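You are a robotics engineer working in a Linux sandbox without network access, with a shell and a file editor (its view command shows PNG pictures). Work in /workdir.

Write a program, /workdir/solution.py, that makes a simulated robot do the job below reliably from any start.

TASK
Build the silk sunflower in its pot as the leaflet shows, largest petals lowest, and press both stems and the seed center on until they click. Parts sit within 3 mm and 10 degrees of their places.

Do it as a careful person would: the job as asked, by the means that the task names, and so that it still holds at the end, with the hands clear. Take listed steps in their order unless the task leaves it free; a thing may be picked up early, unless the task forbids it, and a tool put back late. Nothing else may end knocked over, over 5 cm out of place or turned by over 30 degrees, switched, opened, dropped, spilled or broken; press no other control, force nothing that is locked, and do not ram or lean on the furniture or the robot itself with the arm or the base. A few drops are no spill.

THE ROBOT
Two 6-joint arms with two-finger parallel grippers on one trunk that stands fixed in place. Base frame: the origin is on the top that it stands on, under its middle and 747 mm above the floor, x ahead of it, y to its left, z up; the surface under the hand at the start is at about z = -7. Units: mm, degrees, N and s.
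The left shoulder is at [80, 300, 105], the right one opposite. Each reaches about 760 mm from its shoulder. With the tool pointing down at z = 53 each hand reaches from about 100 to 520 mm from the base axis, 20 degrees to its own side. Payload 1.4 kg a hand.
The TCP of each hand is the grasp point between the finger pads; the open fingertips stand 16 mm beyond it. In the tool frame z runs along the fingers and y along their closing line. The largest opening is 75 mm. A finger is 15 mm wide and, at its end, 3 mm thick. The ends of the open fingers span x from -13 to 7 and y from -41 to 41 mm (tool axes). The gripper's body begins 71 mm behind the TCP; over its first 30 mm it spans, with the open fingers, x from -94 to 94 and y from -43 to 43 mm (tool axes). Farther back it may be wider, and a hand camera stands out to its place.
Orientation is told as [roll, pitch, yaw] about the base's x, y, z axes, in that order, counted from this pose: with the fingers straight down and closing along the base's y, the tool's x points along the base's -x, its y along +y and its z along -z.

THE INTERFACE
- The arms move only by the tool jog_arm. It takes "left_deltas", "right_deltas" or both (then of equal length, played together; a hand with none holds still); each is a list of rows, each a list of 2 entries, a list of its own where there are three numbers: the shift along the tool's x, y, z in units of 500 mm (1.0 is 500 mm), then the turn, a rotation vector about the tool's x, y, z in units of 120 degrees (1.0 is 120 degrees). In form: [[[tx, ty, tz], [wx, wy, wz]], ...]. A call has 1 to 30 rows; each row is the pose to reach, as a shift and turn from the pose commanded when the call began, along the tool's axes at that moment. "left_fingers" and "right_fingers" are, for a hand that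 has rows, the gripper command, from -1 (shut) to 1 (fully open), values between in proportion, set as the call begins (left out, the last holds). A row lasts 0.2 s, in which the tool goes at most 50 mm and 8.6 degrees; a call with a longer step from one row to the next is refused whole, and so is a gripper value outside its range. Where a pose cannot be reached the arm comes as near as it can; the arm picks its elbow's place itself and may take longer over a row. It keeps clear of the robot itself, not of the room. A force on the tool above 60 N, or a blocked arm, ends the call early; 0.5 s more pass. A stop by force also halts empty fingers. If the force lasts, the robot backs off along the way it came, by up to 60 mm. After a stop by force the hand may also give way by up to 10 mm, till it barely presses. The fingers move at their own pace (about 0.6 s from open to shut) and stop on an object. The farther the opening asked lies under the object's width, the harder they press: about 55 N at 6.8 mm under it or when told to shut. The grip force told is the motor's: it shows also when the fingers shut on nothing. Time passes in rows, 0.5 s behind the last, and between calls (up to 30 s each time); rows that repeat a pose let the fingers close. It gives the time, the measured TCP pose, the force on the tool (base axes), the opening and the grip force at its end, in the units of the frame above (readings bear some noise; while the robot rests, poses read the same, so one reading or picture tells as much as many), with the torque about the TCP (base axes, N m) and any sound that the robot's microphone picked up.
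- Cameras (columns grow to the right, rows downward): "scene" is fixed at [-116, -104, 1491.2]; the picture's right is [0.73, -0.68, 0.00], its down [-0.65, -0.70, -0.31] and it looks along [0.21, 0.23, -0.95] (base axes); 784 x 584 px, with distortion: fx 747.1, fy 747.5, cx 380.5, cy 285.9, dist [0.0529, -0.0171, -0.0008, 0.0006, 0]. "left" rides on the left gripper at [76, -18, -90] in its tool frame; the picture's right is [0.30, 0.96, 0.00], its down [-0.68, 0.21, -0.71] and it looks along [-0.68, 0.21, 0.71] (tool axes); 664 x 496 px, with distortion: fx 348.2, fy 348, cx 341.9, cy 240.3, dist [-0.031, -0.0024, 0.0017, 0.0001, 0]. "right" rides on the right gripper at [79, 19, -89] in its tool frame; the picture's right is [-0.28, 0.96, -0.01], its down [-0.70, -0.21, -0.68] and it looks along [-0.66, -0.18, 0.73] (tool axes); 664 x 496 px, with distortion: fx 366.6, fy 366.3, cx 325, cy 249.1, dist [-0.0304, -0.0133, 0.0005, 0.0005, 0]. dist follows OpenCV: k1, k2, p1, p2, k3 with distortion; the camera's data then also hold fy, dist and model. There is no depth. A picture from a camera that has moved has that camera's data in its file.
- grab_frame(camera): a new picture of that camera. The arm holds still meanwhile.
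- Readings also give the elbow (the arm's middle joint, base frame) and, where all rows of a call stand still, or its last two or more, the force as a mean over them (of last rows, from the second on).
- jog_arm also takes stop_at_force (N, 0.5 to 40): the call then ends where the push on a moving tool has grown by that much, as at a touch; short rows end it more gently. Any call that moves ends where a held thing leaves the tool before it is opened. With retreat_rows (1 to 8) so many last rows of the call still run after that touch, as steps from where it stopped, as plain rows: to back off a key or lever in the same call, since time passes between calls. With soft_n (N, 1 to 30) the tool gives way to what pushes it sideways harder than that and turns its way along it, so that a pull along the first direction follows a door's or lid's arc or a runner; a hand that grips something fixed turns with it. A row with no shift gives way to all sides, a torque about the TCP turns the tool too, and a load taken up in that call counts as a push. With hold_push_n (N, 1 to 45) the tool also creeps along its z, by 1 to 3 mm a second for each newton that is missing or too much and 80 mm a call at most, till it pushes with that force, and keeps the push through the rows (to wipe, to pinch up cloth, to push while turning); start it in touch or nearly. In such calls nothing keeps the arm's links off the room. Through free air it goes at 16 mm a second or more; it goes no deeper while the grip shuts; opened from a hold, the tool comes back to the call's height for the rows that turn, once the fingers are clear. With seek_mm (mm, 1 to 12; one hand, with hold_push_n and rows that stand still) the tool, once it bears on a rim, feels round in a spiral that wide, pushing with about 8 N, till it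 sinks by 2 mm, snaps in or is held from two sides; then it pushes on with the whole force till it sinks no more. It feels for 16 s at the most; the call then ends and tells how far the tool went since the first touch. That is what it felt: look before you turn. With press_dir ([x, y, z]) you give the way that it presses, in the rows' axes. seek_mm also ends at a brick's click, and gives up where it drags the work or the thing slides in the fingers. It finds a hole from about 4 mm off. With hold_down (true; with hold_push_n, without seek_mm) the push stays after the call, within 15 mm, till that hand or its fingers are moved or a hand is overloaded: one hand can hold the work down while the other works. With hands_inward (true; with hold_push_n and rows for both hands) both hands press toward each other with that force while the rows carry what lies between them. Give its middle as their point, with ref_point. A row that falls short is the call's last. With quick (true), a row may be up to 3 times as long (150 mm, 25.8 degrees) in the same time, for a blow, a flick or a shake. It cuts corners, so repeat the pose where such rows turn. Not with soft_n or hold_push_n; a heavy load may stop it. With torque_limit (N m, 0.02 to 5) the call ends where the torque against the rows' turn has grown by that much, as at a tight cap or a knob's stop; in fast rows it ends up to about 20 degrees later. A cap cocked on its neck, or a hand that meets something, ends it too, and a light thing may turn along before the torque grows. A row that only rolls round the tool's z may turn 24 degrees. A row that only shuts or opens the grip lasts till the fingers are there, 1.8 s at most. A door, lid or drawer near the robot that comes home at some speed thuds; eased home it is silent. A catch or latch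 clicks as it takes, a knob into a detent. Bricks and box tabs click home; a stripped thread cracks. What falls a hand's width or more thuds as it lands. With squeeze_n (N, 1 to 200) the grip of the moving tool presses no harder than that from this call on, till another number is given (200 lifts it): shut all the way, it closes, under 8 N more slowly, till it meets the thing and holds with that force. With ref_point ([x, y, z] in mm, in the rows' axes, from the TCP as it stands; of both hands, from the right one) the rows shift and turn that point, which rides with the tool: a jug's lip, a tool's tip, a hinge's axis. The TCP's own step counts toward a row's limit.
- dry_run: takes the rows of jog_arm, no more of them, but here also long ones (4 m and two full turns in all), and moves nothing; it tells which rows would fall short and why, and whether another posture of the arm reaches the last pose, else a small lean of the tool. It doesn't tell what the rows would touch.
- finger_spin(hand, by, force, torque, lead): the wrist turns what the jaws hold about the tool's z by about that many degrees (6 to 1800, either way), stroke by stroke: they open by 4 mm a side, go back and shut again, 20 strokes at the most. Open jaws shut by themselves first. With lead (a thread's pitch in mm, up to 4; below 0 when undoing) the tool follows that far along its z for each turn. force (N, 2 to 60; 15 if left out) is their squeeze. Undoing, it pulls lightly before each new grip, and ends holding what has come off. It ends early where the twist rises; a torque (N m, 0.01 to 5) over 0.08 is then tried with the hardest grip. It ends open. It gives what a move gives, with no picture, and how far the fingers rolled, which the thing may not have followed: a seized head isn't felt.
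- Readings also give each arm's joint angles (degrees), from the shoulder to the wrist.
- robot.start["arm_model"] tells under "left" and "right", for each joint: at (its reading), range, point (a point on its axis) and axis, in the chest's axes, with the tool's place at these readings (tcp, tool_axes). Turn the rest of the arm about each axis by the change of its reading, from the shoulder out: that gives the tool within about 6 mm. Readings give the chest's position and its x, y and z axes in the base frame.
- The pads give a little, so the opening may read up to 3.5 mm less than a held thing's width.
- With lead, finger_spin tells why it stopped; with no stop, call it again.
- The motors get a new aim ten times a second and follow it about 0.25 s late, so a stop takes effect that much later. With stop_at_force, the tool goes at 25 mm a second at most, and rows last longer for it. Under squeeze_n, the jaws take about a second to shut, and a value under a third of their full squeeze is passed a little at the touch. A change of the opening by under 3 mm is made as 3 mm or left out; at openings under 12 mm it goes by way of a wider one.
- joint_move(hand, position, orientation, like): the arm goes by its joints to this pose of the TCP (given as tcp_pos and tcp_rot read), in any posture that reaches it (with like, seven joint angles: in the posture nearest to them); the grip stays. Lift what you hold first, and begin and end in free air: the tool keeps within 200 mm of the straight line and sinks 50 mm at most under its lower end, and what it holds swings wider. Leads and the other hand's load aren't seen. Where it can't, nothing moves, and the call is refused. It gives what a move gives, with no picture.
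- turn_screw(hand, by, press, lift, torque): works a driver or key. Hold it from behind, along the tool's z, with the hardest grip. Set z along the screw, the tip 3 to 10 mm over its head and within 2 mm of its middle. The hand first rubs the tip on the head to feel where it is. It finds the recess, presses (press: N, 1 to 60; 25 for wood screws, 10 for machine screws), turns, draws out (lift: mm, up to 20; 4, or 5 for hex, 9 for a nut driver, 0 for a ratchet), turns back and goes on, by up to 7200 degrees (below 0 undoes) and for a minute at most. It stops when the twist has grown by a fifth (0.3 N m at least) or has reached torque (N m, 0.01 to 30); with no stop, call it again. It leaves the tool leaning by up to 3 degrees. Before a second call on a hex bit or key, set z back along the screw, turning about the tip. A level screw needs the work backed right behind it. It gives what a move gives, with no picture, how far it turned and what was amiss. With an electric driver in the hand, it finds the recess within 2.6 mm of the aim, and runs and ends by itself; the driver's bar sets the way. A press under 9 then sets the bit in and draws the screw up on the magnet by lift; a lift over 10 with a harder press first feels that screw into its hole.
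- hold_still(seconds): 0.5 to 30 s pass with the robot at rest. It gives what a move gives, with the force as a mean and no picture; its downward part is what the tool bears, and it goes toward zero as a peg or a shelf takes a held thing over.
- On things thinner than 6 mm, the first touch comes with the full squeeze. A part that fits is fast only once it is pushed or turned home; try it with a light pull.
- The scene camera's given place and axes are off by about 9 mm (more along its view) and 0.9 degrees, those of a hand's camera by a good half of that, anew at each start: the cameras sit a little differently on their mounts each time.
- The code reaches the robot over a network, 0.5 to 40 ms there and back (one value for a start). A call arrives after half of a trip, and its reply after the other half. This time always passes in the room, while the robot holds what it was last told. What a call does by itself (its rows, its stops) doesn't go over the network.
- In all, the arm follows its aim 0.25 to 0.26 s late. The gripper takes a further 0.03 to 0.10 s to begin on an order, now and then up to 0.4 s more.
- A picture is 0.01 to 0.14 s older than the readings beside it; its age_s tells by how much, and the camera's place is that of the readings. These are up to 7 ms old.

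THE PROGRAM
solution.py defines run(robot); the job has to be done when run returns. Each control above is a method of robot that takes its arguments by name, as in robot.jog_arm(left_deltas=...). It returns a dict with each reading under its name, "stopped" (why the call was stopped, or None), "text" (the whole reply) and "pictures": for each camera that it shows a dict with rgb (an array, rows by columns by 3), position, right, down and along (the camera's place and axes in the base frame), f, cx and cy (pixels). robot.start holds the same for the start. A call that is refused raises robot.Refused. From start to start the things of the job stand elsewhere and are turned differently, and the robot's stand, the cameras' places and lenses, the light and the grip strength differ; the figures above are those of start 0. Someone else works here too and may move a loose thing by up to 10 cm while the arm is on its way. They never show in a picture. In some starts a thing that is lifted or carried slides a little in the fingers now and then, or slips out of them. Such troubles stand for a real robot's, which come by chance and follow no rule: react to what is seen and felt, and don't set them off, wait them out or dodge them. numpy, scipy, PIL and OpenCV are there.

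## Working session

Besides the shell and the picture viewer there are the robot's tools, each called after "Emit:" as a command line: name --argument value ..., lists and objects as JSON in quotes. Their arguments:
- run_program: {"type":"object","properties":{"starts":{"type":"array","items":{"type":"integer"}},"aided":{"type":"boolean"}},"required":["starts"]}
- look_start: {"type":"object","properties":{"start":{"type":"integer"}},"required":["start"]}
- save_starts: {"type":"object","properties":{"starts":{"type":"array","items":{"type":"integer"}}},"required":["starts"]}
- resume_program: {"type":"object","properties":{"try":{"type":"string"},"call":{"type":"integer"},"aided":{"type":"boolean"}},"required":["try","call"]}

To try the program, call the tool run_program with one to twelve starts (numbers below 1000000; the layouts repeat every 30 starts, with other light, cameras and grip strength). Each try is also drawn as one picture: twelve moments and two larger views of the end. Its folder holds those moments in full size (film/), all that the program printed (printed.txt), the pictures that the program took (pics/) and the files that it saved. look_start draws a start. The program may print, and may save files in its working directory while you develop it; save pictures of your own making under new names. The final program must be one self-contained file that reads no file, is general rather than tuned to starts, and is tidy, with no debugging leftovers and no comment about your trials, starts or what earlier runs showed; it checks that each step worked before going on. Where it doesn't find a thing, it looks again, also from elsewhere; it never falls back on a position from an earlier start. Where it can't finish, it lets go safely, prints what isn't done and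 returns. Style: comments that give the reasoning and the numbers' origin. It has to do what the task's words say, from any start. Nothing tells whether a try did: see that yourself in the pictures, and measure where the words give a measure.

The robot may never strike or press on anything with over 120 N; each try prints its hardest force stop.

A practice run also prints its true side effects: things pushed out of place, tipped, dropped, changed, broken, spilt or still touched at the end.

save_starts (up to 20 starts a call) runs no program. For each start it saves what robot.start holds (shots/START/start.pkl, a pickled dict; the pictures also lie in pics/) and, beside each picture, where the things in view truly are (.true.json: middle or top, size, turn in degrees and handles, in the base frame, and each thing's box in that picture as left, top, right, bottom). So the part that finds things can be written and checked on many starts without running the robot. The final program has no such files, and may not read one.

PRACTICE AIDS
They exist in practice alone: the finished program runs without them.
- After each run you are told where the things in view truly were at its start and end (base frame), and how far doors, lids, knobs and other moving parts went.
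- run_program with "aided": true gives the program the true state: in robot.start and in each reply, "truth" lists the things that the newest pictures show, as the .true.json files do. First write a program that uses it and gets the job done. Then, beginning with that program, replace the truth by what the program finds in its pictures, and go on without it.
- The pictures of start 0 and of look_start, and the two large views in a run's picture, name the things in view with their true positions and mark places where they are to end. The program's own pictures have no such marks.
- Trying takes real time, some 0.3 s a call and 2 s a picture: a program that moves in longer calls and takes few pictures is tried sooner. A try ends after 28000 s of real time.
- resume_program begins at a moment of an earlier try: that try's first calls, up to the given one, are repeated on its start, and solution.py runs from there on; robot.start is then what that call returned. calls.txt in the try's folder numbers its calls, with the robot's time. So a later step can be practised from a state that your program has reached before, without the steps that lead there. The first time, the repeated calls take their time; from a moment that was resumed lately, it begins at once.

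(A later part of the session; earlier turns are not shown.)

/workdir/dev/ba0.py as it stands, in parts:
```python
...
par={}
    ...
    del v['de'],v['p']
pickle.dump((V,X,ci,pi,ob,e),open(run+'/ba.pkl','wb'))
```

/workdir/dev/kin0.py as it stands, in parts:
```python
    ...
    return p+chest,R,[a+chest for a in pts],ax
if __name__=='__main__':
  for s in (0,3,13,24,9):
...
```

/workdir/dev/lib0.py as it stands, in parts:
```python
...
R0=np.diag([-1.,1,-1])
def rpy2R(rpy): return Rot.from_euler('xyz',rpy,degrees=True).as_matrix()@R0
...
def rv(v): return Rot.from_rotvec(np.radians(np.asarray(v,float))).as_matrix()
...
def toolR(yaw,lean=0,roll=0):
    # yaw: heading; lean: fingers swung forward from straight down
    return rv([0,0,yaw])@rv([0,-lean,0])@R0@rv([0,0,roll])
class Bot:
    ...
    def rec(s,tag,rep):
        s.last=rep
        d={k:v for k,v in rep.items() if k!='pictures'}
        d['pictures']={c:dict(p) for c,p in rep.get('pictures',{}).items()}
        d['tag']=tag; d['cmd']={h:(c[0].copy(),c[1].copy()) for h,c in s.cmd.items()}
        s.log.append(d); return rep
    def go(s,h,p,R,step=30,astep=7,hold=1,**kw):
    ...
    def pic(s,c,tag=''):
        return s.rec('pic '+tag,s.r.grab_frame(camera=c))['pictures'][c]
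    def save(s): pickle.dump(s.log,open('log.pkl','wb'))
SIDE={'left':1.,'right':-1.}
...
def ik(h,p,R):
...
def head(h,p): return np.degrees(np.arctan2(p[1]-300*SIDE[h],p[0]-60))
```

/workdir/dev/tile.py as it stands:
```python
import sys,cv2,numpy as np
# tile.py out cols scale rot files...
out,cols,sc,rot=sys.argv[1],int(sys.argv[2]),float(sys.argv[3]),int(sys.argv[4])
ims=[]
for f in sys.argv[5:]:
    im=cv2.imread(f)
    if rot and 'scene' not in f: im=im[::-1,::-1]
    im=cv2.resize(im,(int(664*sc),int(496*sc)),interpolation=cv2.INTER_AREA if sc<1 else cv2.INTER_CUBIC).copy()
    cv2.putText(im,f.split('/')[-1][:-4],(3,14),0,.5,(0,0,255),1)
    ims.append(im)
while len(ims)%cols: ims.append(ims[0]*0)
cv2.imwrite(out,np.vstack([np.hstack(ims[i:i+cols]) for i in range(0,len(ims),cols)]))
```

```bash
cd /workdir; sed -i "s/^pickle.dump((V,X,ci,pi,ob,e)/pickle.dump((V,X,ci,pi,ob,e,S-np.diag(pw[:6*N]))/" dev/ba0.py; python3 dev/ba0.py runs/006_start0 >/dev/null & python3 dev/ba0.py runs/006_start13 >/dev/null; wait
cat > dev/fit0.py <<'E'
import sys; sys.path.insert(0,'dev')
from lib0 import *
from scipy.optimize import least_squares
np.set_printoptions(suppress=True,precision=2,linewidth=200)
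def RV(a,ang): return Rot.from_rotvec(np.radians(ang)[:,None]*np.array(a,float)).as_matrix()
def chain(h,q,geo=None):
    s=-SIDE[h];n=len(q)
    axs=[[0,0,s],[0,1,0],[0,1,0],[0,1,0],[-s,0,0],[0,0,-s]]
    offs=np.array([[60,300*SIDE[h],64],[20,0,41],[0,0,264],[245,0,60],[0,0,-74],[0,0,0]],float)
    z=[0,0,90,90,90,0]
    R=np.tile(np.eye(3),(n,1,1));p=np.zeros((n,3));P=[];A=[]
    for k in range(6):
        p=p+R@(offs[k]+(0 if geo is None else geo[k,:3]))
        if geo is not None: R=R@rv(geo[k,3:])
        P.append(p);A.append(R@np.array(axs[k],float));R=R@RV(axs[k],q[:,k]-z[k])
    R=R@R0
    return p+R@np.array([44,0,166.3]),R,np.stack(P,1),np.stack(A,1)
def grav(h,q):
    p,R,P,A=chain(h,q)
    com=[(P[:,1]+P[:,2])/2,(P[:,2]+P[:,3])/2,P[:,4],P[:,4]+R@np.array([5,0,70])];m=[1.4,1.0,.5,.9];first=[1,2,3,5]
    t=np.zeros((len(q),6))
    for k in range(6):
        for c,mm,f in zip(com,m,first):
            if k<=f: t[:,k]+=(np.cross((c-P[:,k])/1000,[0,0,-9.8*mm])*A[:,k]).sum(1)
    return t
def load(run):
    V,X,ci,pi,ob,e,S=pickle.load(open(run+'/ba.pkl','rb'))
    D={}
    for h in SIDE:
        I=[i for i,v in enumerate(V) if v['h']==h]
        Rm=Rot.from_matrix([V[i]['Rt'].T@V[i]['R'] for i in I]).mean().as_matrix();pm=np.mean([V[i]['Rt'].T@(V[i]['c']-V[i]['tcp']) for i in I],0)
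        q=np.array([ik(h,V[i]['c']-V[i]['R']@Rm.T@pm,V[i]['R']@Rm.T) for i in I])
        D[h]=dict(I=I,Rm=Rm,pm=pm,q=q,g=grav(h,q),dirn=np.sign(q-np.array([V[i]['qprev'] for i in I])),qc=np.array([ik(h,*V[i]['cmd']) for i in I]),qr=np.array([V[i]['q'] for i in I]))
    return V,D,S
def fit(V,D,S,terms,show=0):
    Ct=np.array([v['Ct'] for v in V]);Rt=np.array([v['Rtrue'] for v in V])
    S=(S+S.T)/2;w,U=np.linalg.eigh(S);Lw=(U*np.sqrt(np.maximum(w,0))).T
    sig=dict(off=[2]*6,cam=[5]*3+[1]*3,sag=[.5]*6,lin=[2]*6,sin=[2]*6,cos=[2]*6,sin2=[1]*6,cos2=[1]*6,sin3=[1]*6,cos3=[1]*6,back=[.5]*6,base=[5]*3+[1]*3,geo=[2,2,2,.5,.5,.5]*6,err=[.5]*6,gsgn=[.5]*6)
    sg=np.concatenate([sig[t] for t in terms]);n=len(sg)
    def model(x):
        C=np.zeros((len(V),3));R=np.zeros((len(V),3,3));T=np.zeros((len(V),3))
        for k,h in enumerate(SIDE):
            d=D[h];par={};o=k*n
            for t in terms: par[t]=x[o:o+len(sig[t])];o+=len(sig[t])
            q=d['q'];g=lambda t:par.get(t,np.zeros(6));a=np.radians(q-[0,0,90,60,90,0])
            qq=q+g('off')+g('sag')*d['g']+g('lin')*a+g('sin')*np.sin(a)+g('cos')*np.cos(a)+g('sin2')*np.sin(2*a)+g('cos2')*np.cos(2*a)+g('sin3')*np.sin(3*a)+g('cos3')*np.cos(3*a)+g('back')*d['dirn']+g('err')*(d['qc']-q)+g('gsgn')*np.tanh(d['g']/.05)
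            p,Rr,_,_=chain(h,qq,par['geo'].reshape(6,6) if 'geo' in par else None)
            B=rv(g('base')[3:]);b0=np.array([60,300*SIDE[h],0]);p=(p-b0)@B.T+b0+g('base')[:3];Rr=B@Rr
            C[d['I']]=p+Rr@(d['pm']+g('cam')[:3]);R[d['I']]=Rr@rv(g('cam')[3:])@d['Rm']
        G=rv(x[-7:-4]);c0=np.array([300,0,200]);return ((C-c0)@G.T)*(1+x[-1]/100)+c0+x[-4:-1],G@R
    def dev(x):
        C,R=model(x);return np.c_[C-Ct,Rot.from_matrix(R@np.swapaxes(Rt,1,2)).as_rotvec()]
    def res(x):
        d=dev(x);return np.r_[(d[:,:3]+np.cross(d[:,3:],Rt[:,:,2]*300)).ravel()/.15,(d[:,:3]/.5).ravel(),np.degrees(d[:,3:]).ravel()/.08,x[:-7]/np.tile(sg,2),x[-7:]/50]
    s=least_squares(res,np.zeros(2*n+7));d=dev(s.x)
    tcp=d[:,:3]+np.cross(d[:,3:],Rt[:,:,2]*120)
    print(terms,'cost',round(s.cost),'tcp rms',tcp.std(0),'rot',np.degrees(d[:,3:].std(0)),'gauge',s.x[-7:])
    if show:
        for k,h in enumerate(SIDE):
            o=k*n
            for t in terms: print('   ',h,t,s.x[o:o+len(sig[t])]);o+=len(sig[t])
    return tcp,d
if __name__=='__main__':
  for run in sys.argv[1:]:
    V,D,S=load(run)
    print('q noise',(D['left']['q']-D['left']['qr']).std(0))
    B=['off','cam']
    for t in ([],['sag'],['lin'],['back'],['err'],['base'],['geo'],['sin','cos'],['sin2','cos2'],['sag','back'],['sag','back','sin','cos'],['sag','back','geo']): fit(V,D,S,B+t)
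    fit(V,D,S,B+['sag','back','lin'],1)
E
python3 dev/fit0.py runs/006_start0 runs/006_start13
```

```text
q noise [0.04 0.04 0.04 0.05 0.03 0.04]
['off', 'cam'] cost 3612 tcp rms [0.59 0.76 0.51] rot [0.18 0.11 0.13] gauge [-0.12 -0.73 -0.54 -3.67 -3.9   3.35  1.86]
['off', 'cam', 'sag'] cost 2614 tcp rms [0.57 0.64 0.39] rot [0.08 0.1  0.13] gauge [-0.16 -0.92 -0.63 -3.02 -4.4   6.98  1.95]
['off', 'cam', 'lin'] cost 2502 tcp rms [0.56 0.63 0.39] rot [0.07 0.1  0.12] gauge [-0.17 -0.9  -0.54 -2.95 -3.73  5.69  2.43]
['off', 'cam', 'back'] cost 1208 tcp rms [0.34 0.45 0.38] rot [0.14 0.1  0.08] gauge [-0.18 -0.78 -0.54 -4.46 -3.32  4.34  2.04]
['off', 'cam', 'err'] cost 2217 tcp rms [0.48 0.61 0.45] rot [0.15 0.09 0.1 ] gauge [-0.15 -0.77 -0.57 -4.51 -4.04  4.08  1.97]
['off', 'cam', 'base'] cost 2707 tcp rms [0.51 0.67 0.43] rot [0.1  0.09 0.12] gauge [-0.38 -0.28 -0.63 -2.93 -4.18  2.74  1.79]
['off', 'cam', 'geo'] cost 2205 tcp rms [0.47 0.62 0.35] rot [0.08 0.09 0.11] gauge [-0.36 -0.49 -0.73 -2.15 -5.12  4.04  2.06]
['off', 'cam', 'sin', 'cos'] cost 2434 tcp rms [0.55 0.61 0.38] rot [0.07 0.1  0.12] gauge [-0.19 -0.88 -0.53 -2.97 -3.85  5.54  2.38]
['off', 'cam', 'sin2', 'cos2'] cost 2393 tcp rms [0.55 0.61 0.38] rot [0.07 0.09 0.12] gauge [-0.19 -0.88 -0.53 -2.91 -3.88  5.49  2.32]
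['off', 'cam', 'sag', 'back'] cost 741 tcp rms [0.32 0.3  0.35] rot [0.07 0.08 0.06] gauge [-0.19 -0.89 -0.6  -4.27 -3.69  7.48  2.11]
['off', 'cam', 'sag', 'back', 'sin', 'cos'] cost 579 tcp rms [0.25 0.26 0.33] rot [0.06 0.08 0.06] gauge [-0.2  -0.87 -0.57 -3.59 -3.89  5.95  2.29]
['off', 'cam', 'sag', 'back', 'geo'] cost 470 tcp rms [0.24 0.26 0.28] rot [0.04 0.05 0.05] gauge [-0.37 -0.67 -0.62 -3.98 -4.01  6.49  2.12]
['off', 'cam', 'sag', 'back', 'lin'] cost 631 tcp rms [0.27 0.28 0.35] rot [0.07 0.09 0.05] gauge [-0.18 -0.89 -0.57 -3.58 -3.85  6.15  2.33]
    left off [-0.6   0.13  1.05 -0.62 -1.75  1.75]
    left cam [-3.25  3.35  0.31 -0.38  0.55 -0.68]
    left sag [-0.    0.13 -0.09  0.17  0.02  0.11]
    left back [-0.17 -0.    0.   -0.01 -0.06 -0.05]
    left lin [ 0.03 -0.82 -0.24 -0.09 -0.26  0.  ]
    right off [ 0.48  0.84 -0.93 -0.33  1.    0.02]
    right cam [-4.65  4.95  8.82  0.02  0.06 -0.48]
    right sag [ 0.   -0.03  0.15 -0.09  0.47 -0.13]
    right back [-0.16  0.   -0.01 -0.02 -0.06 -0.07]
    right lin [ 0.01  0.31 -0.36 -0.7  -0.36  0.04]
q noise [0.04 0.05 0.06 0.05 0.04 0.03]
['off', 'cam'] cost 2375 tcp rms [0.45 0.62 0.37] rot [0.13 0.1  0.13] gauge [ 0.04 -2.21 -1.12  3.51  1.46  5.77 -1.23]
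['off', 'cam', 'sag'] cost 1834 tcp rms [0.43 0.55 0.29] rot [0.07 0.08 0.12] gauge [-0.01 -2.36 -1.2   3.68  1.04  8.63 -1.17]
['off', 'cam', 'lin'] cost 1779 tcp rms [0.43 0.54 0.28] rot [0.07 0.08 0.11] gauge [-0.01 -2.33 -1.09  3.52  2.    7.24 -0.92]
['off', 'cam', 'back'] cost 724 tcp rms [0.27 0.34 0.27] rot [0.1  0.09 0.08] gauge [ 0.   -2.23 -1.12  2.58  2.    6.37 -1.08]
['off', 'cam', 'err'] cost 1081 tcp rms [0.33 0.43 0.28] rot [0.1  0.09 0.09] gauge [-0.01 -2.21 -1.12  2.84  1.64  6.02 -1.09]
['off', 'cam', 'base'] cost 2022 tcp rms [0.42 0.57 0.37] rot [0.1  0.09 0.12] gauge [ 0.03 -1.8  -1.24  4.23  1.    4.86 -1.16]
['off', 'cam', 'geo'] cost 1667 tcp rms [0.4  0.53 0.3 ] rot [0.08 0.08 0.11] gauge [ 0.03 -2.   -1.29  4.58  0.68  5.84 -1.05]
['off', 'cam', 'sin', 'cos'] cost 1731 tcp rms [0.43 0.53 0.28] rot [0.07 0.08 0.11] gauge [-0.02 -2.31 -1.08  3.53  2.02  7.23 -0.97]
['off', 'cam', 'sin2', 'cos2'] cost 1679 tcp rms [0.43 0.51 0.28] rot [0.07 0.09 0.11] gauge [-0.02 -2.31 -1.08  3.53  1.98  7.21 -1.01]
['off', 'cam', 'sag', 'back'] cost 420 tcp rms [0.23 0.23 0.23] rot [0.05 0.06 0.05] gauge [-0.03 -2.34 -1.18  2.44  1.73  8.91 -1.04]
['off', 'cam', 'sag', 'back', 'sin', 'cos'] cost 370 tcp rms [0.22 0.22 0.21] rot [0.04 0.06 0.04] gauge [-0.05 -2.33 -1.16  2.54  1.92  9.13 -1.13]
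['off', 'cam', 'sag', 'back', 'geo'] cost 336 tcp rms [0.2  0.21 0.22] rot [0.04 0.05 0.04] gauge [ 0.03 -2.16 -1.17  2.96  1.75  8.39 -0.94]
['off', 'cam', 'sag', 'back', 'lin'] cost 404 tcp rms [0.22 0.23 0.23] rot [0.05 0.06 0.04] gauge [-0.03 -2.34 -1.17  2.52  1.82  9.16 -1.09]
    left off [ 0.49  0.28 -0.38  1.55 -0.5   0.93]
    left cam [ 4.25  0.47 -0.09  0.6   0.87 -0.35]
    left sag [-0.    0.09  0.05  0.2   0.48 -0.08]
    left back [-0.14 -0.01 -0.   -0.02 -0.08 -0.06]
    left lin [ 0.03 -0.33  0.01  0.08 -0.14  0.02]
    right off [-0.94  1.11 -0.88  2.98 -0.82 -2.77]
    right cam [-5.52 -0.98  8.85 -0.08  0.36 -0.68]
    right sag [-0.   -0.04  0.16  0.31 -0.83  0.04]
    right back [-0.16 -0.03 -0.   -0.02 -0.06 -0.05]
    right lin [ 0.06  0.64  0.02  0.17 -0.83  0.04]
```

```bash
cd /workdir; cat > dev/t.py <<'E'
import sys; sys.path.insert(0,'dev')
from fit0 import *
try:
    import matplotlib; matplotlib.use('Agg'); import matplotlib.pyplot as plt
except Exception as e: print(e); plt=None
for run in ('runs/006_start0','runs/006_start13'):
    V,D,S=load(run)
    for h in SIDE:
        d=D[h];e=d['qc']-d['q'];mv=d['q']-np.array([V[i]['qprev'] for i in d['I']])
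        print(run,h)
        for k in range(6):
            A=np.c_[np.ones(40),np.sign(mv[:,k]),d['g'][:,k],d['g'][:,k]*np.sign(mv[:,k])];x=np.linalg.lstsq(A,e[:,k],rcond=None)[0]
            print('  ',k+1,x,'res',(e[:,k]-A@x).std().round(2),'range',e[:,k].min().round(2),e[:,k].max().round(2))
        if plt and h=='left' and run[-1]=='0':
            f,ax=plt.subplots(2,3,figsize=(12,6))
            for k in range(6): ax.flat[k].scatter(mv[:,k],e[:,k],c=d['g'][:,k])
            f.savefig('viz/a.png')
E
python3 dev/t.py
```

```text
No module named 'matplotlib'
runs/006_start0 left
   1 [-0.03  0.23  0.    0.  ] res 0.22 range -0.54 0.88
   2 [0.12 0.14 0.02 0.04] res 0.44 range -0.9 1.2
   3 [ 1.96  0.03 -0.44  0.07] res 0.56 range -1.57 1.3
   4 [ 0.23  0.39  0.04 -0.14] res 0.5 range -1.46 1.14
   5 [-0.04  0.42  0.18 -0.33] res 0.33 range -0.88 1.19
   6 [-0.01  0.39 -6.82 -8.85] res 0.23 range -0.72 0.99
runs/006_start0 right
   1 [-0.04  0.34  0.    0.  ] res 0.22 range -0.85 0.68
   2 [-0.03  0.21  0.06  0.04] res 0.49 range -0.92 1.74
   3 [ 1.93 -0.45 -0.47  0.18] res 0.74 range -2.79 0.99
   4 [ 0.59 -0.04 -0.59  0.77] res 0.55 range -1.23 1.72
   5 [-0.01  0.47  0.03 -0.02] res 0.21 range -0.98 0.82
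   6 [  0.04   0.49 -16.7   12.68] res 0.23 range -1.04 0.88
runs/006_start13 left
   1 [0.   0.24 0.   0.  ] res 0.11 range -0.5 0.39
   2 [-0.05 -0.05  0.01  0.1 ] res 0.39 range -1.32 1.21
   3 [-2.   -2.06  0.33  0.49] res 0.43 range -1.51 1.08
   4 [0.15 0.37 0.17 0.07] res 0.4 range -0.91 1.12
   5 [-0.04  0.6  -0.31 -0.17] res 0.23 range -0.9 0.96
   6 [-0.04  0.49 -5.5   1.54] res 0.16 range -0.87 0.6
runs/006_start13 right
   1 [-0.01  0.27  0.    0.  ] res 0.16 range -0.72 0.48
   2 [-0.13  0.51  0.05 -0.02] res 0.44 range -1.08 0.9
   3 [ 2.92 -0.18 -0.62  0.12] res 0.45 range -1.18 0.86
   4 [ 0.35  0.01 -0.23  0.54] res 0.41 range -0.82 1.2
   5 [ 0.01  0.46 -0.08  0.23] res 0.15 range -0.89 0.92
   6 [-0.01  0.35 -7.5  -1.44] res 0.21 range -0.83 0.82
```

```bash
cd /workdir; cat >> dev/lib0.py <<'E'
def fkq(h,q):
    s=-SIDE[h]
    axs=np.array([[0,0,s],[0,1,0],[0,1,0],[0,1,0],[-s,0,0],[0,0,-s]],float)
    offs=np.array([[60,300*SIDE[h],64],[20,0,41],[0,0,264],[245,0,60],[0,0,-74],[0,0,0]],float)
    R=np.eye(3);p=np.zeros(3)
    for a,o,v in zip(axs,offs,np.array(q)-[0,0,90,90,90,0]): p=p+R@o;R=R@rv(a*v)
    R=R@R0
    return p+R@np.array([44,0,166.3]),R
E
cat > dev/e1.py <<'E'
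def run(robot):
    b=Bot(robot);h='left'
    for p,lean in (([311,184,150],10),([330,100,240],30)):
        b.go(h,[330,250,170],toolR(0,20))
        b.go(h,p,toolR(head(h,p),lean))
        q0=ik(h,*b.cmd[h])
        seq=np.r_[np.arange(1,16),np.arange(14,-16,-1),np.arange(-14,6)]*.15
        for s in seq:
            b.go(h,*fkq(h,q0+s*np.array([1,1,-1,1,1,1])),hold=0); b.log[-1]['tag']='step'
        for k in range(3): b.rec('step',robot.hold_still(seconds=2))
    b.save()
E
cat dev/lib0.py dev/e1.py > solution.py
cat > dev/plot.py <<'E'
import numpy as np,cv2
def plot(series,W=420,H=280,title='',scatter=False):
    im=np.full((H,W,3),255,'u1');A=np.vstack([np.c_[x,y] for x,y in series]);lo,hi=A.min(0),A.max(0);hi=np.maximum(hi,lo+1e-6)
    cols=[(200,0,0),(0,0,220),(0,150,0),(150,0,150),(0,140,200),(80,80,80)]
    f=lambda P:np.c_[40+(P[:,0]-lo[0])/(hi[0]-lo[0])*(W-50),H-20-(P[:,1]-lo[1])/(hi[1]-lo[1])*(H-40)].astype('i4')
    for v in np.linspace(lo[1],hi[1],5):
        y=f(np.array([[lo[0],v]]))[0,1];cv2.line(im,(40,y),(W,y),(220,220,220));cv2.putText(im,'%.2f'%v,(0,y),0,.35,(0,0,0))
    for v in np.linspace(lo[0],hi[0],5):
        x=f(np.array([[v,lo[1]]]))[0,0];cv2.putText(im,'%.1f'%v,(x-20,H-5),0,.35,(0,0,0))
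    for (x,y),c in zip(series,cols*5):
        P=f(np.c_[x,y])
        if not scatter: cv2.polylines(im,[P],False,c)
        for p in P: cv2.circle(im,tuple(map(int,p)),1+scatter,c,-1)
    cv2.putText(im,title,(50,12),0,.45,(0,0,0));return im
def grid(ims,cols,out):
    while len(ims)%cols: ims.append(ims[0]*0)
    cv2.imwrite(out,np.vstack([np.hstack(ims[i:i+cols]) for i in range(0,len(ims),cols)]))
E
```

```text
(no output)
```

Emit:
run_program --starts '[0]'

```text
start 0: the program ran to its end; ended at 113 s after 140 calls; force stops 0; side effects: none; picture: runs/007_start0/film.png
truly, at the start (base frame, mm): weighted cream planter middle [311.0, 184.0, 25.0], turned 102.0 degrees; red bow collar middle [172.0, 135.0, 0.0], turned 174.0 degrees; silk leaf middle [395.0, 7.0, 0.0], turned 168.0 degrees; silk leaf middle [254.0, -167.0, 0.0], turned 46.0 degrees; green calyx middle [607.0, 273.0, -3.0], turned -117.0 degrees; large petal ring middle [272.0, 389.0, -2.0], turned -112.0 degrees; middle petal ring middle [49.0, 658.0, -1.0], turned -124.0 degrees; small petal ring middle [460.0, 552.0, -3.0], turned 92.0 degrees; long lower stem middle [281.0, 74.0, 45.0], turned -127.0 degrees; thick upper stem middle [345.0, 87.0, 42.0], turned 120.0 degrees; brown seed center middle [385.0, -263.0, 2.0], turned -175.0 degrees; stem block middle [313.0, 81.0, 9.0], turned -79.0 degrees; leaflet middle [601.0, -70.0, 119.0], turned -81.0 degrees
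truly, at the end (base frame, mm): weighted cream planter middle [311.0, 184.0, 25.0], turned 102.0 degrees; red bow collar middle [172.0, 135.0, 0.0], turned 174.0 degrees; silk leaf middle [395.0, 7.0, 0.0], turned 168.0 degrees; silk leaf middle [254.0, -167.0, 0.0], turned 46.0 degrees; green calyx middle [607.0, 273.0, -3.0], turned -117.0 degrees; large petal ring middle [272.0, 389.0, -2.0], turned -112.0 degrees; middle petal ring middle [49.0, 658.0, -1.0], turned -124.0 degrees; small petal ring middle [460.0, 552.0, -3.0], turned 92.0 degrees; long lower stem middle [281.0, 74.0, 45.0], turned -127.0 degrees; thick upper stem middle [345.0, 87.0, 42.0], turned 120.0 degrees; brown seed center middle [385.0, -263.0, 2.0], turned -175.0 degrees; stem block middle [313.0, 81.0, 9.0], turned -79.0 degrees; leaflet middle [601.0, -70.0, 119.0], turned -81.0 degrees
```

```bash
cd /workdir; cat > dev/t.py <<'E'
import sys; sys.path.insert(0,'dev')
from lib0 import *; from plot import *
L=[d for d in pickle.load(open(sys.argv[1]+'/log.pkl','rb')) if d['tag']=='step'];h='left'
q=np.array([ik(h,d[h+'_tcp_pos'],rpy2R(d[h+'_tcp_rot'])) for d in L]);c=np.array([ik(h,*d['cmd'][h]) for d in L])
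n=len(L)//2
grid([plot([(np.arange(n),c[:n,k]-c[0,k]),(np.arange(n),q[:n,k]-c[0,k]),(np.arange(n),q[n:,k]-c[n,k])],title=f'j{k+1}') for k in range(6)],3,'viz/a.png')
E
python3 dev/t.py runs/007_start0
```

```text
(no output)
```

View /workdir/viz/a.png

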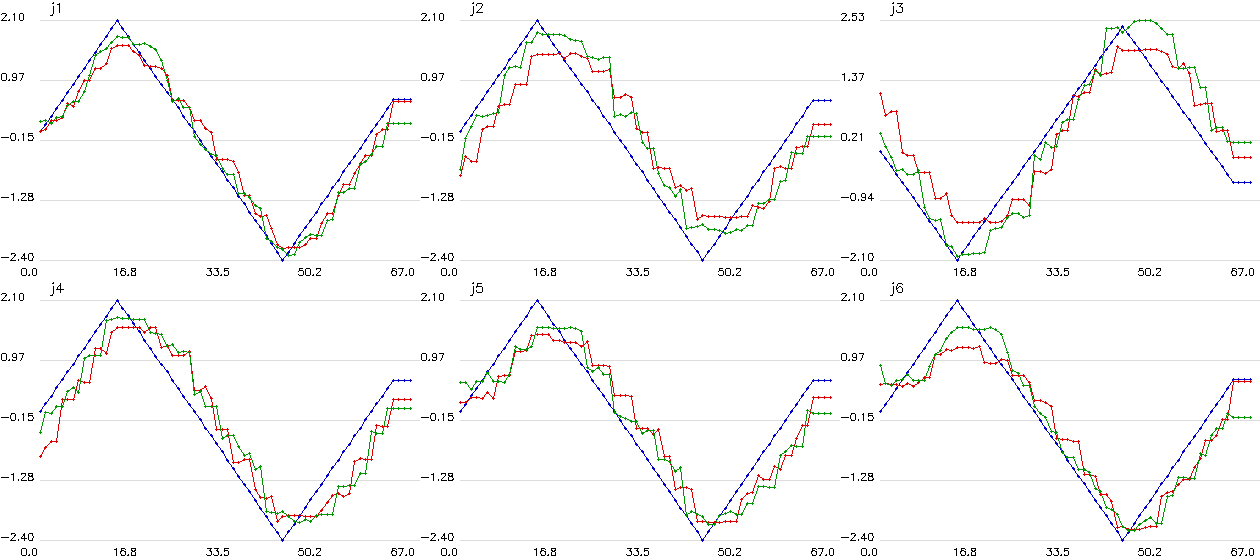

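```bash
cd /workdir; cat > dev/e1.py <<'E'
def run(robot):
    b=Bot(robot);h='left'
    p,lean=[330,100,220],30
    b.go(h,[330,250,170],toolR(0,20))
    b.go(h,p,toolR(head(h,p),lean))
    q0=ik(h,*b.cmd[h])
    for k in (0,1,2,3):
        for s in np.r_[np.arange(1,26),np.arange(24,-11,-1)]*.08:
            q=q0.copy();q[k]+=s
            b.go(h,*fkq(h,q),hold=0); b.log[-1]['tag']='j%d'%k
        q0=q
    p0,R=b.cmd[h]
    for s in np.arange(1,61)*.4:
        b.go(h,p0-[0,0,s],R,hold=0); b.log[-1]['tag']='j4'
    p0,R=b.cmd[h]
    for s in np.arange(1,41)*1.:
        b.go(h,p0-[0,0,s],R,hold=0,step=.2); b.log[-1]['tag']='j5'
    b.save()
E
cat dev/lib0.py dev/e1.py > solution.py
```

```text
(no output)
```

Emit:
run_program --starts '[0]' --aided true

```text
start 0: the program ran to its end; ended at 276 s after 342 calls; force stops 0; side effects: none; picture: runs/008_start0/film.png
truly, at the start (base frame, mm): weighted cream planter middle [311.0, 184.0, 25.0], turned 102.0 degrees; red bow collar middle [172.0, 135.0, 0.0], turned 174.0 degrees; silk leaf middle [395.0, 7.0, 0.0], turned 168.0 degrees; silk leaf middle [254.0, -167.0, 0.0], turned 46.0 degrees; green calyx middle [607.0, 273.0, -3.0], turned -117.0 degrees; large petal ring middle [272.0, 389.0, -2.0], turned -112.0 degrees; middle petal ring middle [49.0, 658.0, -1.0], turned -124.0 degrees; small petal ring middle [460.0, 552.0, -3.0], turned 92.0 degrees; long lower stem middle [281.0, 74.0, 45.0], turned -127.0 degrees; thick upper stem middle [345.0, 87.0, 42.0], turned 120.0 degrees; brown seed center middle [385.0, -263.0, 2.0], turned -175.0 degrees; stem block middle [313.0, 81.0, 9.0], turned -79.0 degrees; leaflet middle [601.0, -70.0, 119.0], turned -81.0 degrees
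truly, at the end (base frame, mm): weighted cream planter middle [311.0, 184.0, 25.0], turned 102.0 degrees; red bow collar middle [172.0, 135.0, 0.0], turned 174.0 degrees; silk leaf middle [395.0, 7.0, 0.0], turned 168.0 degrees; silk leaf middle [254.0, -167.0, 0.0], turned 46.0 degrees; green calyx middle [607.0, 273.0, -3.0], turned -117.0 degrees; large petal ring middle [272.0, 389.0, -2.0], turned -112.0 degrees; middle petal ring middle [49.0, 658.0, -1.0], turned -124.0 degrees; small petal ring middle [460.0, 552.0, -3.0], turned 92.0 degrees; long lower stem middle [281.0, 74.0, 45.0], turned -127.0 degrees; brown seed center middle [385.0, -263.0, 2.0], turned -175.0 degrees; stem block middle [313.0, 81.0, 9.0], turned -79.0 degrees; leaflet middle [601.0, -70.0, 119.0], turned -81.0 degrees
```

```bash
cd /workdir; cat > dev/t.py <<'E'
import sys; sys.path.insert(0,'dev')
from lib0 import *; from plot import *
A=pickle.load(open(sys.argv[1]+'/log.pkl','rb'));h='left';ims=[]
for k in range(6):
    L=[d for d in A if d['tag']=='j%d'%k]
    q=np.array([ik(h,d[h+'_tcp_pos'],rpy2R(d[h+'_tcp_rot'])) for d in L]);c=np.array([ik(h,*d['cmd'][h]) for d in L]);x=np.arange(len(L))
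    if k<4: ims.append(plot([(x,q[:,j]-c[0,j]) for j in range(5)]+[(x,c[:,k]-c[0,k])],title=f'j{k+1} (blue1 red2 green3 purple4 orange5)'))
    else:
        e=np.array([d[h+'_tcp_pos']-d['cmd'][h][0] for d in L])
        ims.append(plot([(x,e[:,j]) for j in range(3)],title='xyz err'));ims.append(plot([(x,q[:,j]-c[:,j]) for j in range(5)],title='q err'))
        ims.append(plot([(x,np.array([d[h+'_force'][j] for d in L])) for j in range(3)],title='force'))
grid(ims,4,'viz/a.png')
E
python3 dev/t.py runs/008_start0
```

```text
(no output)
```

View /workdir/viz/a.png

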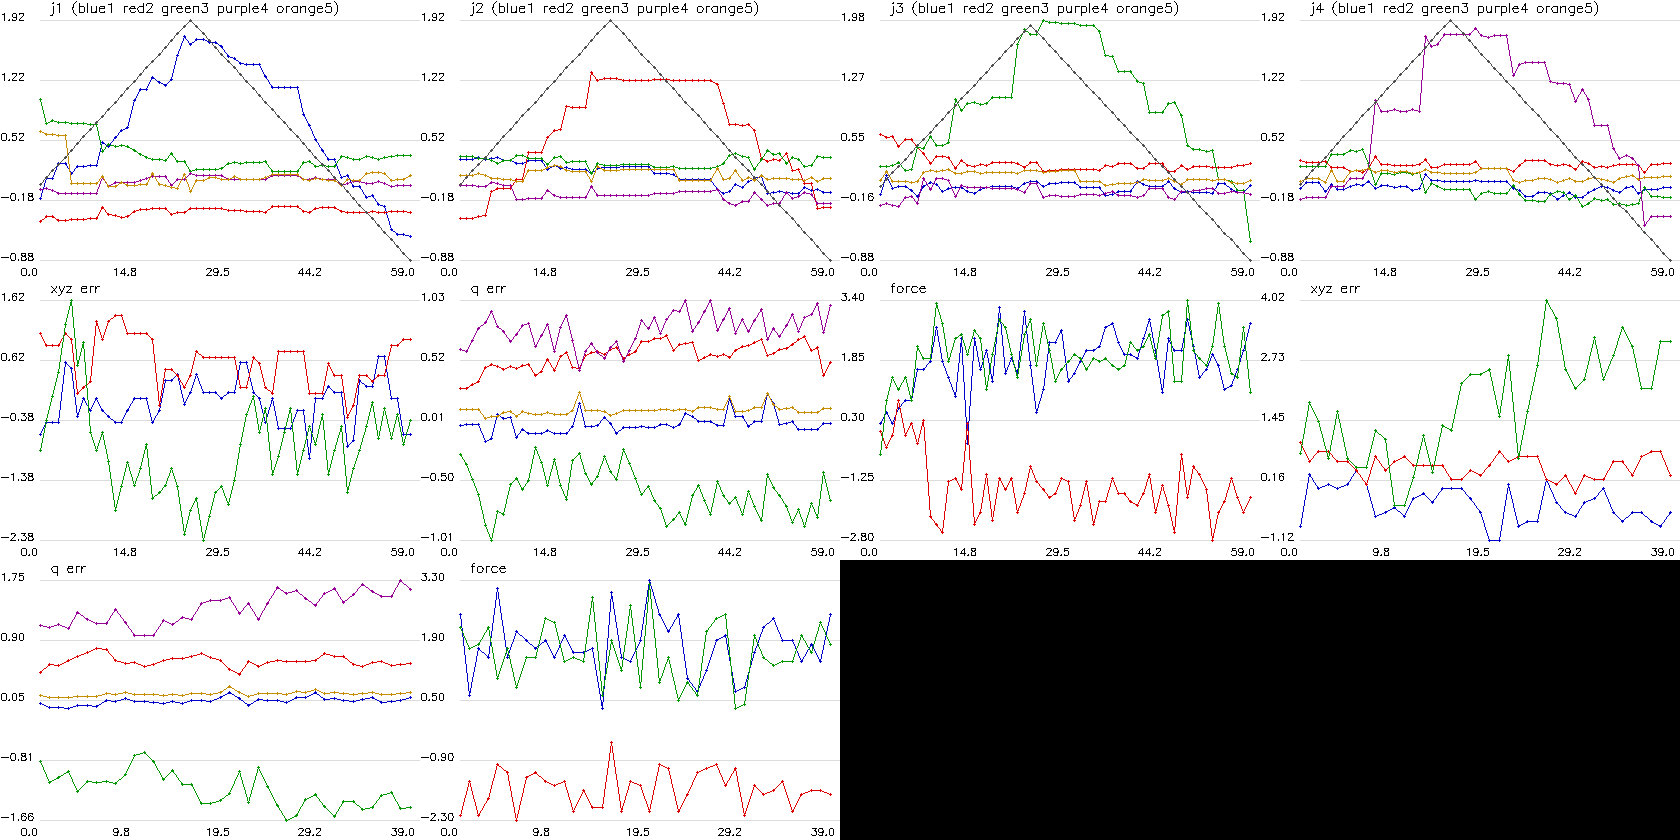

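```bash
cd /workdir; cat > dev/e1.py <<'E'
def run(robot):
    b=Bot(robot)
    b.go('right',[250,-300,200],toolR(20,30))
    b.go('right',[260,-130,240],toolR(70,45))
    b.go('left',[330,200,170],toolR(-15,5))
    b.go('left',[330,90,165],toolR(-5,5)); b.pic('right')
    b.go('left',[330,90,165],toolR(-5,5),left_fingers=-1,hold=5); b.pic('right');b.pic('left')
    b.go('left',[300,70,165],toolR(-100,5)); b.pic('right')
    b.go('left',[300,70,165],toolR(-100,5),left_fingers=1,hold=5); b.pic('right')
    b.go('left',[330,200,170],toolR(-15,5))
    for h in SIDE:
        for f in (1,.5,0,-.4,-.7,-1):
            b.go(h,*b.cmd[h],**{h+'_fingers':f},hold=4); b.pic(h,'fing'); print(b.log[-2][h+'_gripper_width'])
    b.save()
E
cat dev/lib0.py dev/e1.py > solution.py
```

```text
(no output)
```

Emit:
run_program --starts '[0]' --aided true

```text
start 0: the program ran to its end; ended at 39 s after 37 calls; force stops 0; side effects: none; picture: runs/009_start0/film.png
truly, at the start (base frame, mm): weighted cream planter middle [311.0, 184.0, 25.0], turned 102.0 degrees; red bow collar middle [172.0, 135.0, 0.0], turned 174.0 degrees; silk leaf middle [395.0, 7.0, 0.0], turned 168.0 degrees; silk leaf middle [254.0, -167.0, 0.0], turned 46.0 degrees; green calyx middle [607.0, 273.0, -3.0], turned -117.0 degrees; large petal ring middle [272.0, 389.0, -2.0], turned -112.0 degrees; middle petal ring middle [49.0, 658.0, -1.0], turned -124.0 degrees; small petal ring middle [460.0, 552.0, -3.0], turned 92.0 degrees; long lower stem middle [281.0, 74.0, 45.0], turned -127.0 degrees; thick upper stem middle [345.0, 87.0, 42.0], turned 120.0 degrees; brown seed center middle [385.0, -263.0, 2.0], turned -175.0 degrees; stem block middle [313.0, 81.0, 9.0],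 turned -79.0 degrees; leaflet middle [601.0, -70.0, 119.0], turned -81.0 degrees
truly, at the end (base frame, mm): weighted cream planter middle [311.0, 184.0, 25.0], turned 102.0 degrees; red bow collar middle [172.0, 135.0, 0.0], turned 174.0 degrees; silk leaf middle [395.0, 7.0, 0.0], turned 168.0 degrees; silk leaf middle [254.0, -167.0, 0.0], turned 46.0 degrees; green calyx middle [607.0, 273.0, -3.0], turned -117.0 degrees; large petal ring middle [272.0, 389.0, -2.0], turned -112.0 degrees; middle petal ring middle [49.0, 658.0, -1.0], turned -124.0 degrees; small petal ring middle [460.0, 552.0, -3.0], turned 92.0 degrees; long lower stem middle [281.0, 74.0, 45.0], turned -127.0 degrees; thick upper stem middle [345.0, 87.0, 42.0], turned 120.0 degrees; brown seed center middle [385.0, -263.0, 2.0], turned -175.0 degrees; stem block middle [313.0, 81.0, 9.0], turned -79.0 degrees; leaflet middle [601.0, -70.0, 119.0], turned -81.0 degrees
75.0
56.0
37.9
23.0
11.1
0.0
75.0
56.0
37.9
23.0
11.1
0.0
```

```bash
cd /workdir; python3 dev/tile.py viz/a.png 3 1 1 $(ls runs/009_start0/pics/*png | grep -v 000_ | sed -n '1,5p;16p')
```

```text
(no output)
```

View /workdir/viz/a.png

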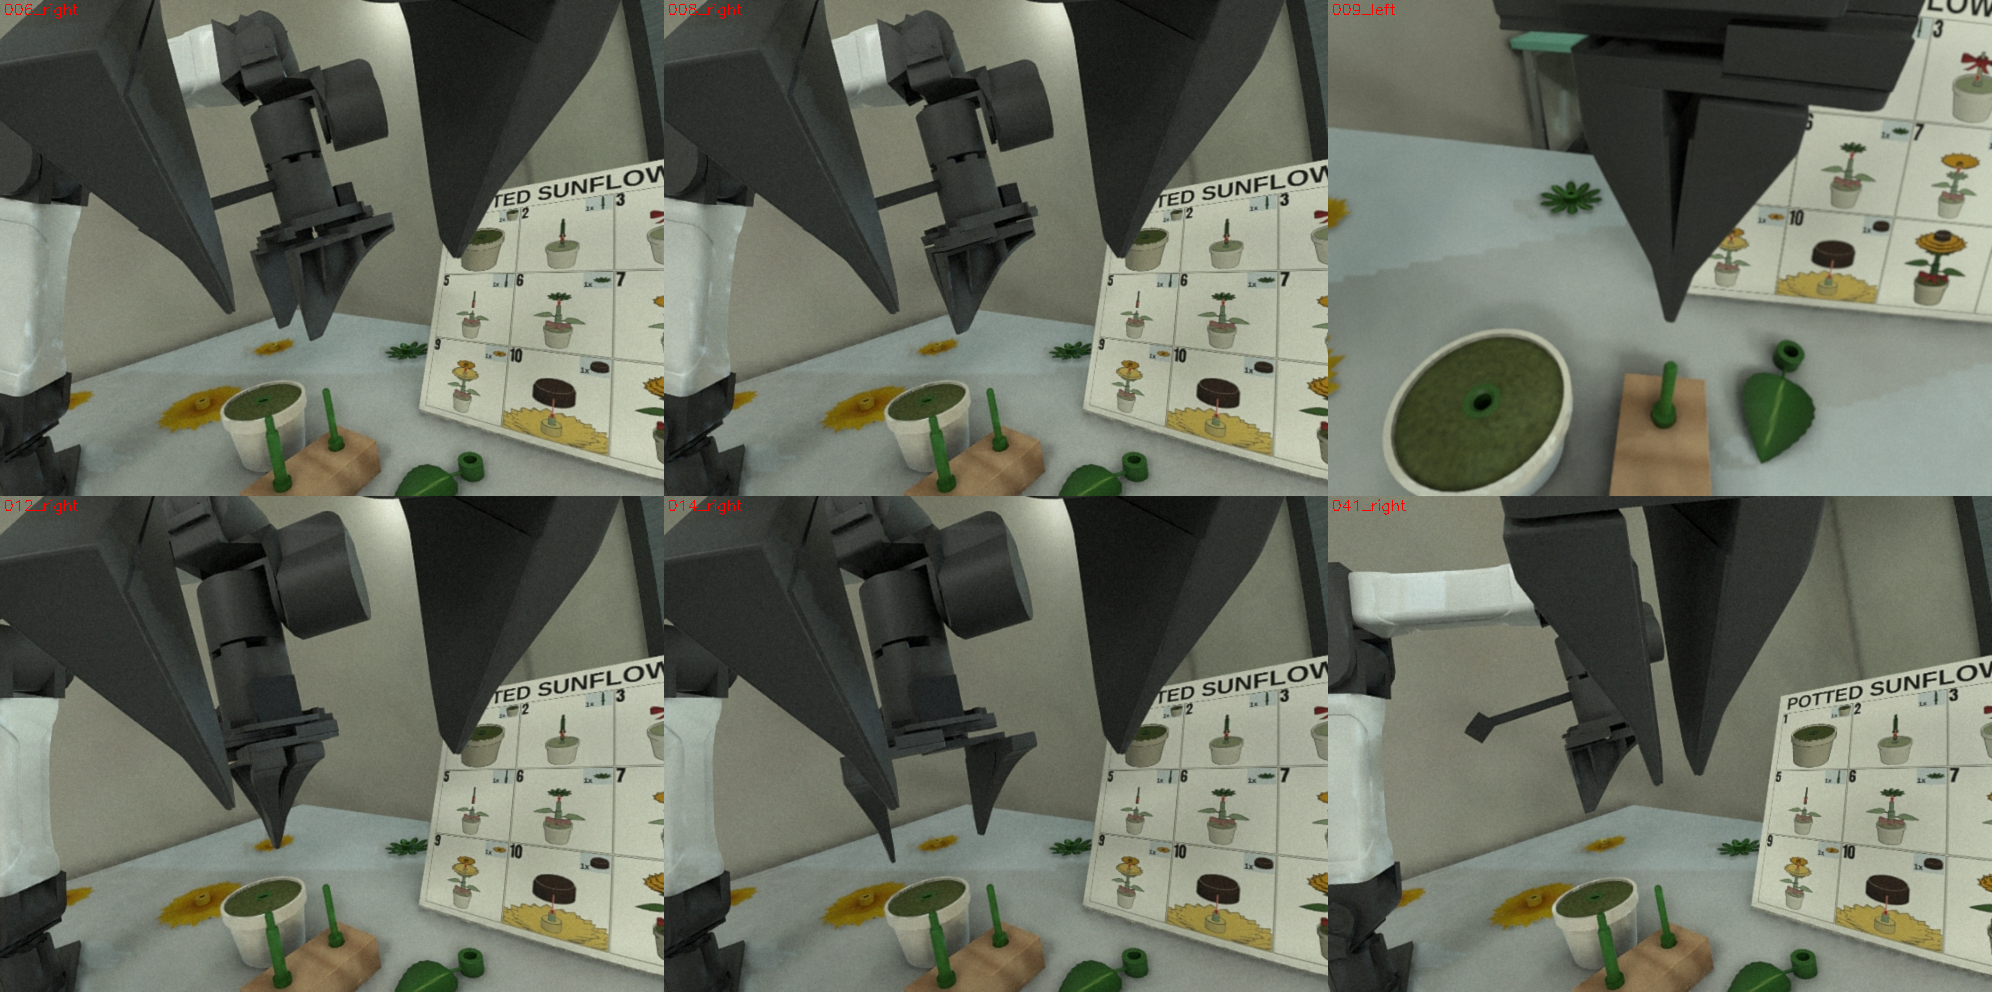

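```bash
cd /workdir; python3 - <<'E'
import pickle,numpy as np,sys
sys.path.insert(0,'dev')
from lib0 import *
np.set_printoptions(suppress=True,precision=2,linewidth=200)
L=pickle.load(open('runs/004_start0/log.pkl','rb'))
print(L[3]['text'][-520:]); print([k for k in L[3] if not k.startswith(('left','right'))]); print(L[1]['text'][-260:])
for s in range(12):
    st=pickle.load(open(f'shots/{s}/start.pkl','rb'))
    o=[]
    for h in SIDE:
        p=st['pictures'][h];R=rpy2R(st[h+'_tcp_rot']);o+=[R.T@(p['position']-st[h+'_tcp_pos']),R.T@p['along'],R.T@p['right']]
    print(*o)
E
```

```text
ce: [-1.6, -2.3, -2.5]
right_ft_torque: [0.06, -0.02, 0.02]
right_gripper_width: 75.0
right_grasp_force: 0.0
right_joint angles: [37.1, 12.7, 0.0, 60.3, 87.5, 99.0, 25.3]
right_elbow: [121.9, -252.9, 363.0]
right hand out of reach, approached as far as the arm can: row 1 (row 1: joint 4 at its end (1 is at the shoulder); short by 18.0 mm and 0.0 degrees)
right joints allow a turn about the tool's z of: [90.0, -150.0]
chest position: [-0.2, -0.1, 105.0]
chest axes: [[1.0, 0.0, 0.0], [0.0, 1.0, 0.0], [0.0, 0.0, 1.0]]
['stopped', 'text', 't', 'chest position', 'chest axes', 'truth', 'pictures', 'tag', 'cmd']
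 can: row 6 (row 6: joint 4 at its end (1 is at the shoulder); short by 19.0 mm and 1.0 degrees)
right joints allow a turn about the tool's z of: [90.0, -150.0]
chest position: [-0.2, -0.1, 105.0]
chest axes: [[1.0, 0.0, 0.0], [0.0, 1.0, 0.0], [0.0, 0.0, 1.0]]
[ 76.5  -18.92 -90.35] [-0.68  0.21  0.71] [ 0.29  0.96 -0.  ] [ 79.37  17.78 -89.9 ] [-0.66 -0.18  0.73] [-0.28  0.96 -0.01]
[ 81.38 -11.04 -93.92] [-0.7   0.09  0.71] [0.14 0.99 0.02] [ 79.57  10.32 -89.68] [-0.7  -0.1   0.71] [-0.15  0.99 -0.02]
[ 84.82 -14.07 -91.2 ] [-0.66  0.19  0.73] [ 0.26  0.97 -0.01] [ 81.84  18.01 -92.56] [-0.63 -0.09  0.77] [-0.11  0.99  0.03]
[ 76.45 -14.79 -91.86] [-0.65  0.18  0.74] [ 0.25  0.97 -0.02] [ 85.23  18.2  -94.37] [-0.66 -0.2   0.72] [-0.23  0.97  0.05]
[ 78.53 -20.92 -94.74] [-0.61  0.19  0.77] [ 0.21  0.98 -0.07] [ 77.37   9.93 -91.7 ] [-0.68 -0.07  0.73] [-0.09  1.    0.01]
[ 82.03 -16.45 -95.37] [-0.66  0.06  0.75] [0.12 0.99 0.02] [ 82.55  17.31 -90.51] [-0.7  -0.13  0.7 ] [-0.19  0.98 -0.01]
[ 84.72 -13.47 -93.84] [-0.67  0.16  0.73] [ 0.14  0.99 -0.08] [ 79.5   13.26 -92.3 ] [-0.68 -0.14  0.72] [-0.16  0.99  0.05]
[ 86.07 -19.33 -95.34] [-0.7   0.11  0.7 ] [0.25 0.96 0.1 ] [ 82.24  19.63 -90.62] [-0.59 -0.1   0.8 ] [-0.18  0.98 -0.01]
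[ 83.72 -21.11 -93.65] [-0.65  0.09  0.75] [0.17 0.98 0.03] [ 76.69  16.92 -92.93] [-0.69 -0.11  0.72] [-0.23  0.97 -0.07]
[ 80.91 -11.18 -93.07] [-0.65  0.17  0.74] [0.29 0.96 0.03] [ 84.7   12.75 -94.22] [-0.62 -0.08  0.78] [-0.2   0.98 -0.06]
[ 80.59 -15.07 -93.32] [-0.65  0.14  0.75] [0.24 0.97 0.03] [ 82.3   17.   -91.73] [-0.61 -0.13  0.78] [-0.16  0.99  0.04]
[ 75.88 -17.1  -90.9 ] [-0.69  0.1   0.71] [0.16 0.99 0.02] [ 79.19  18.33 -92.09] [-0.64 -0.18  0.74] [-0.19  0.98  0.07]
```

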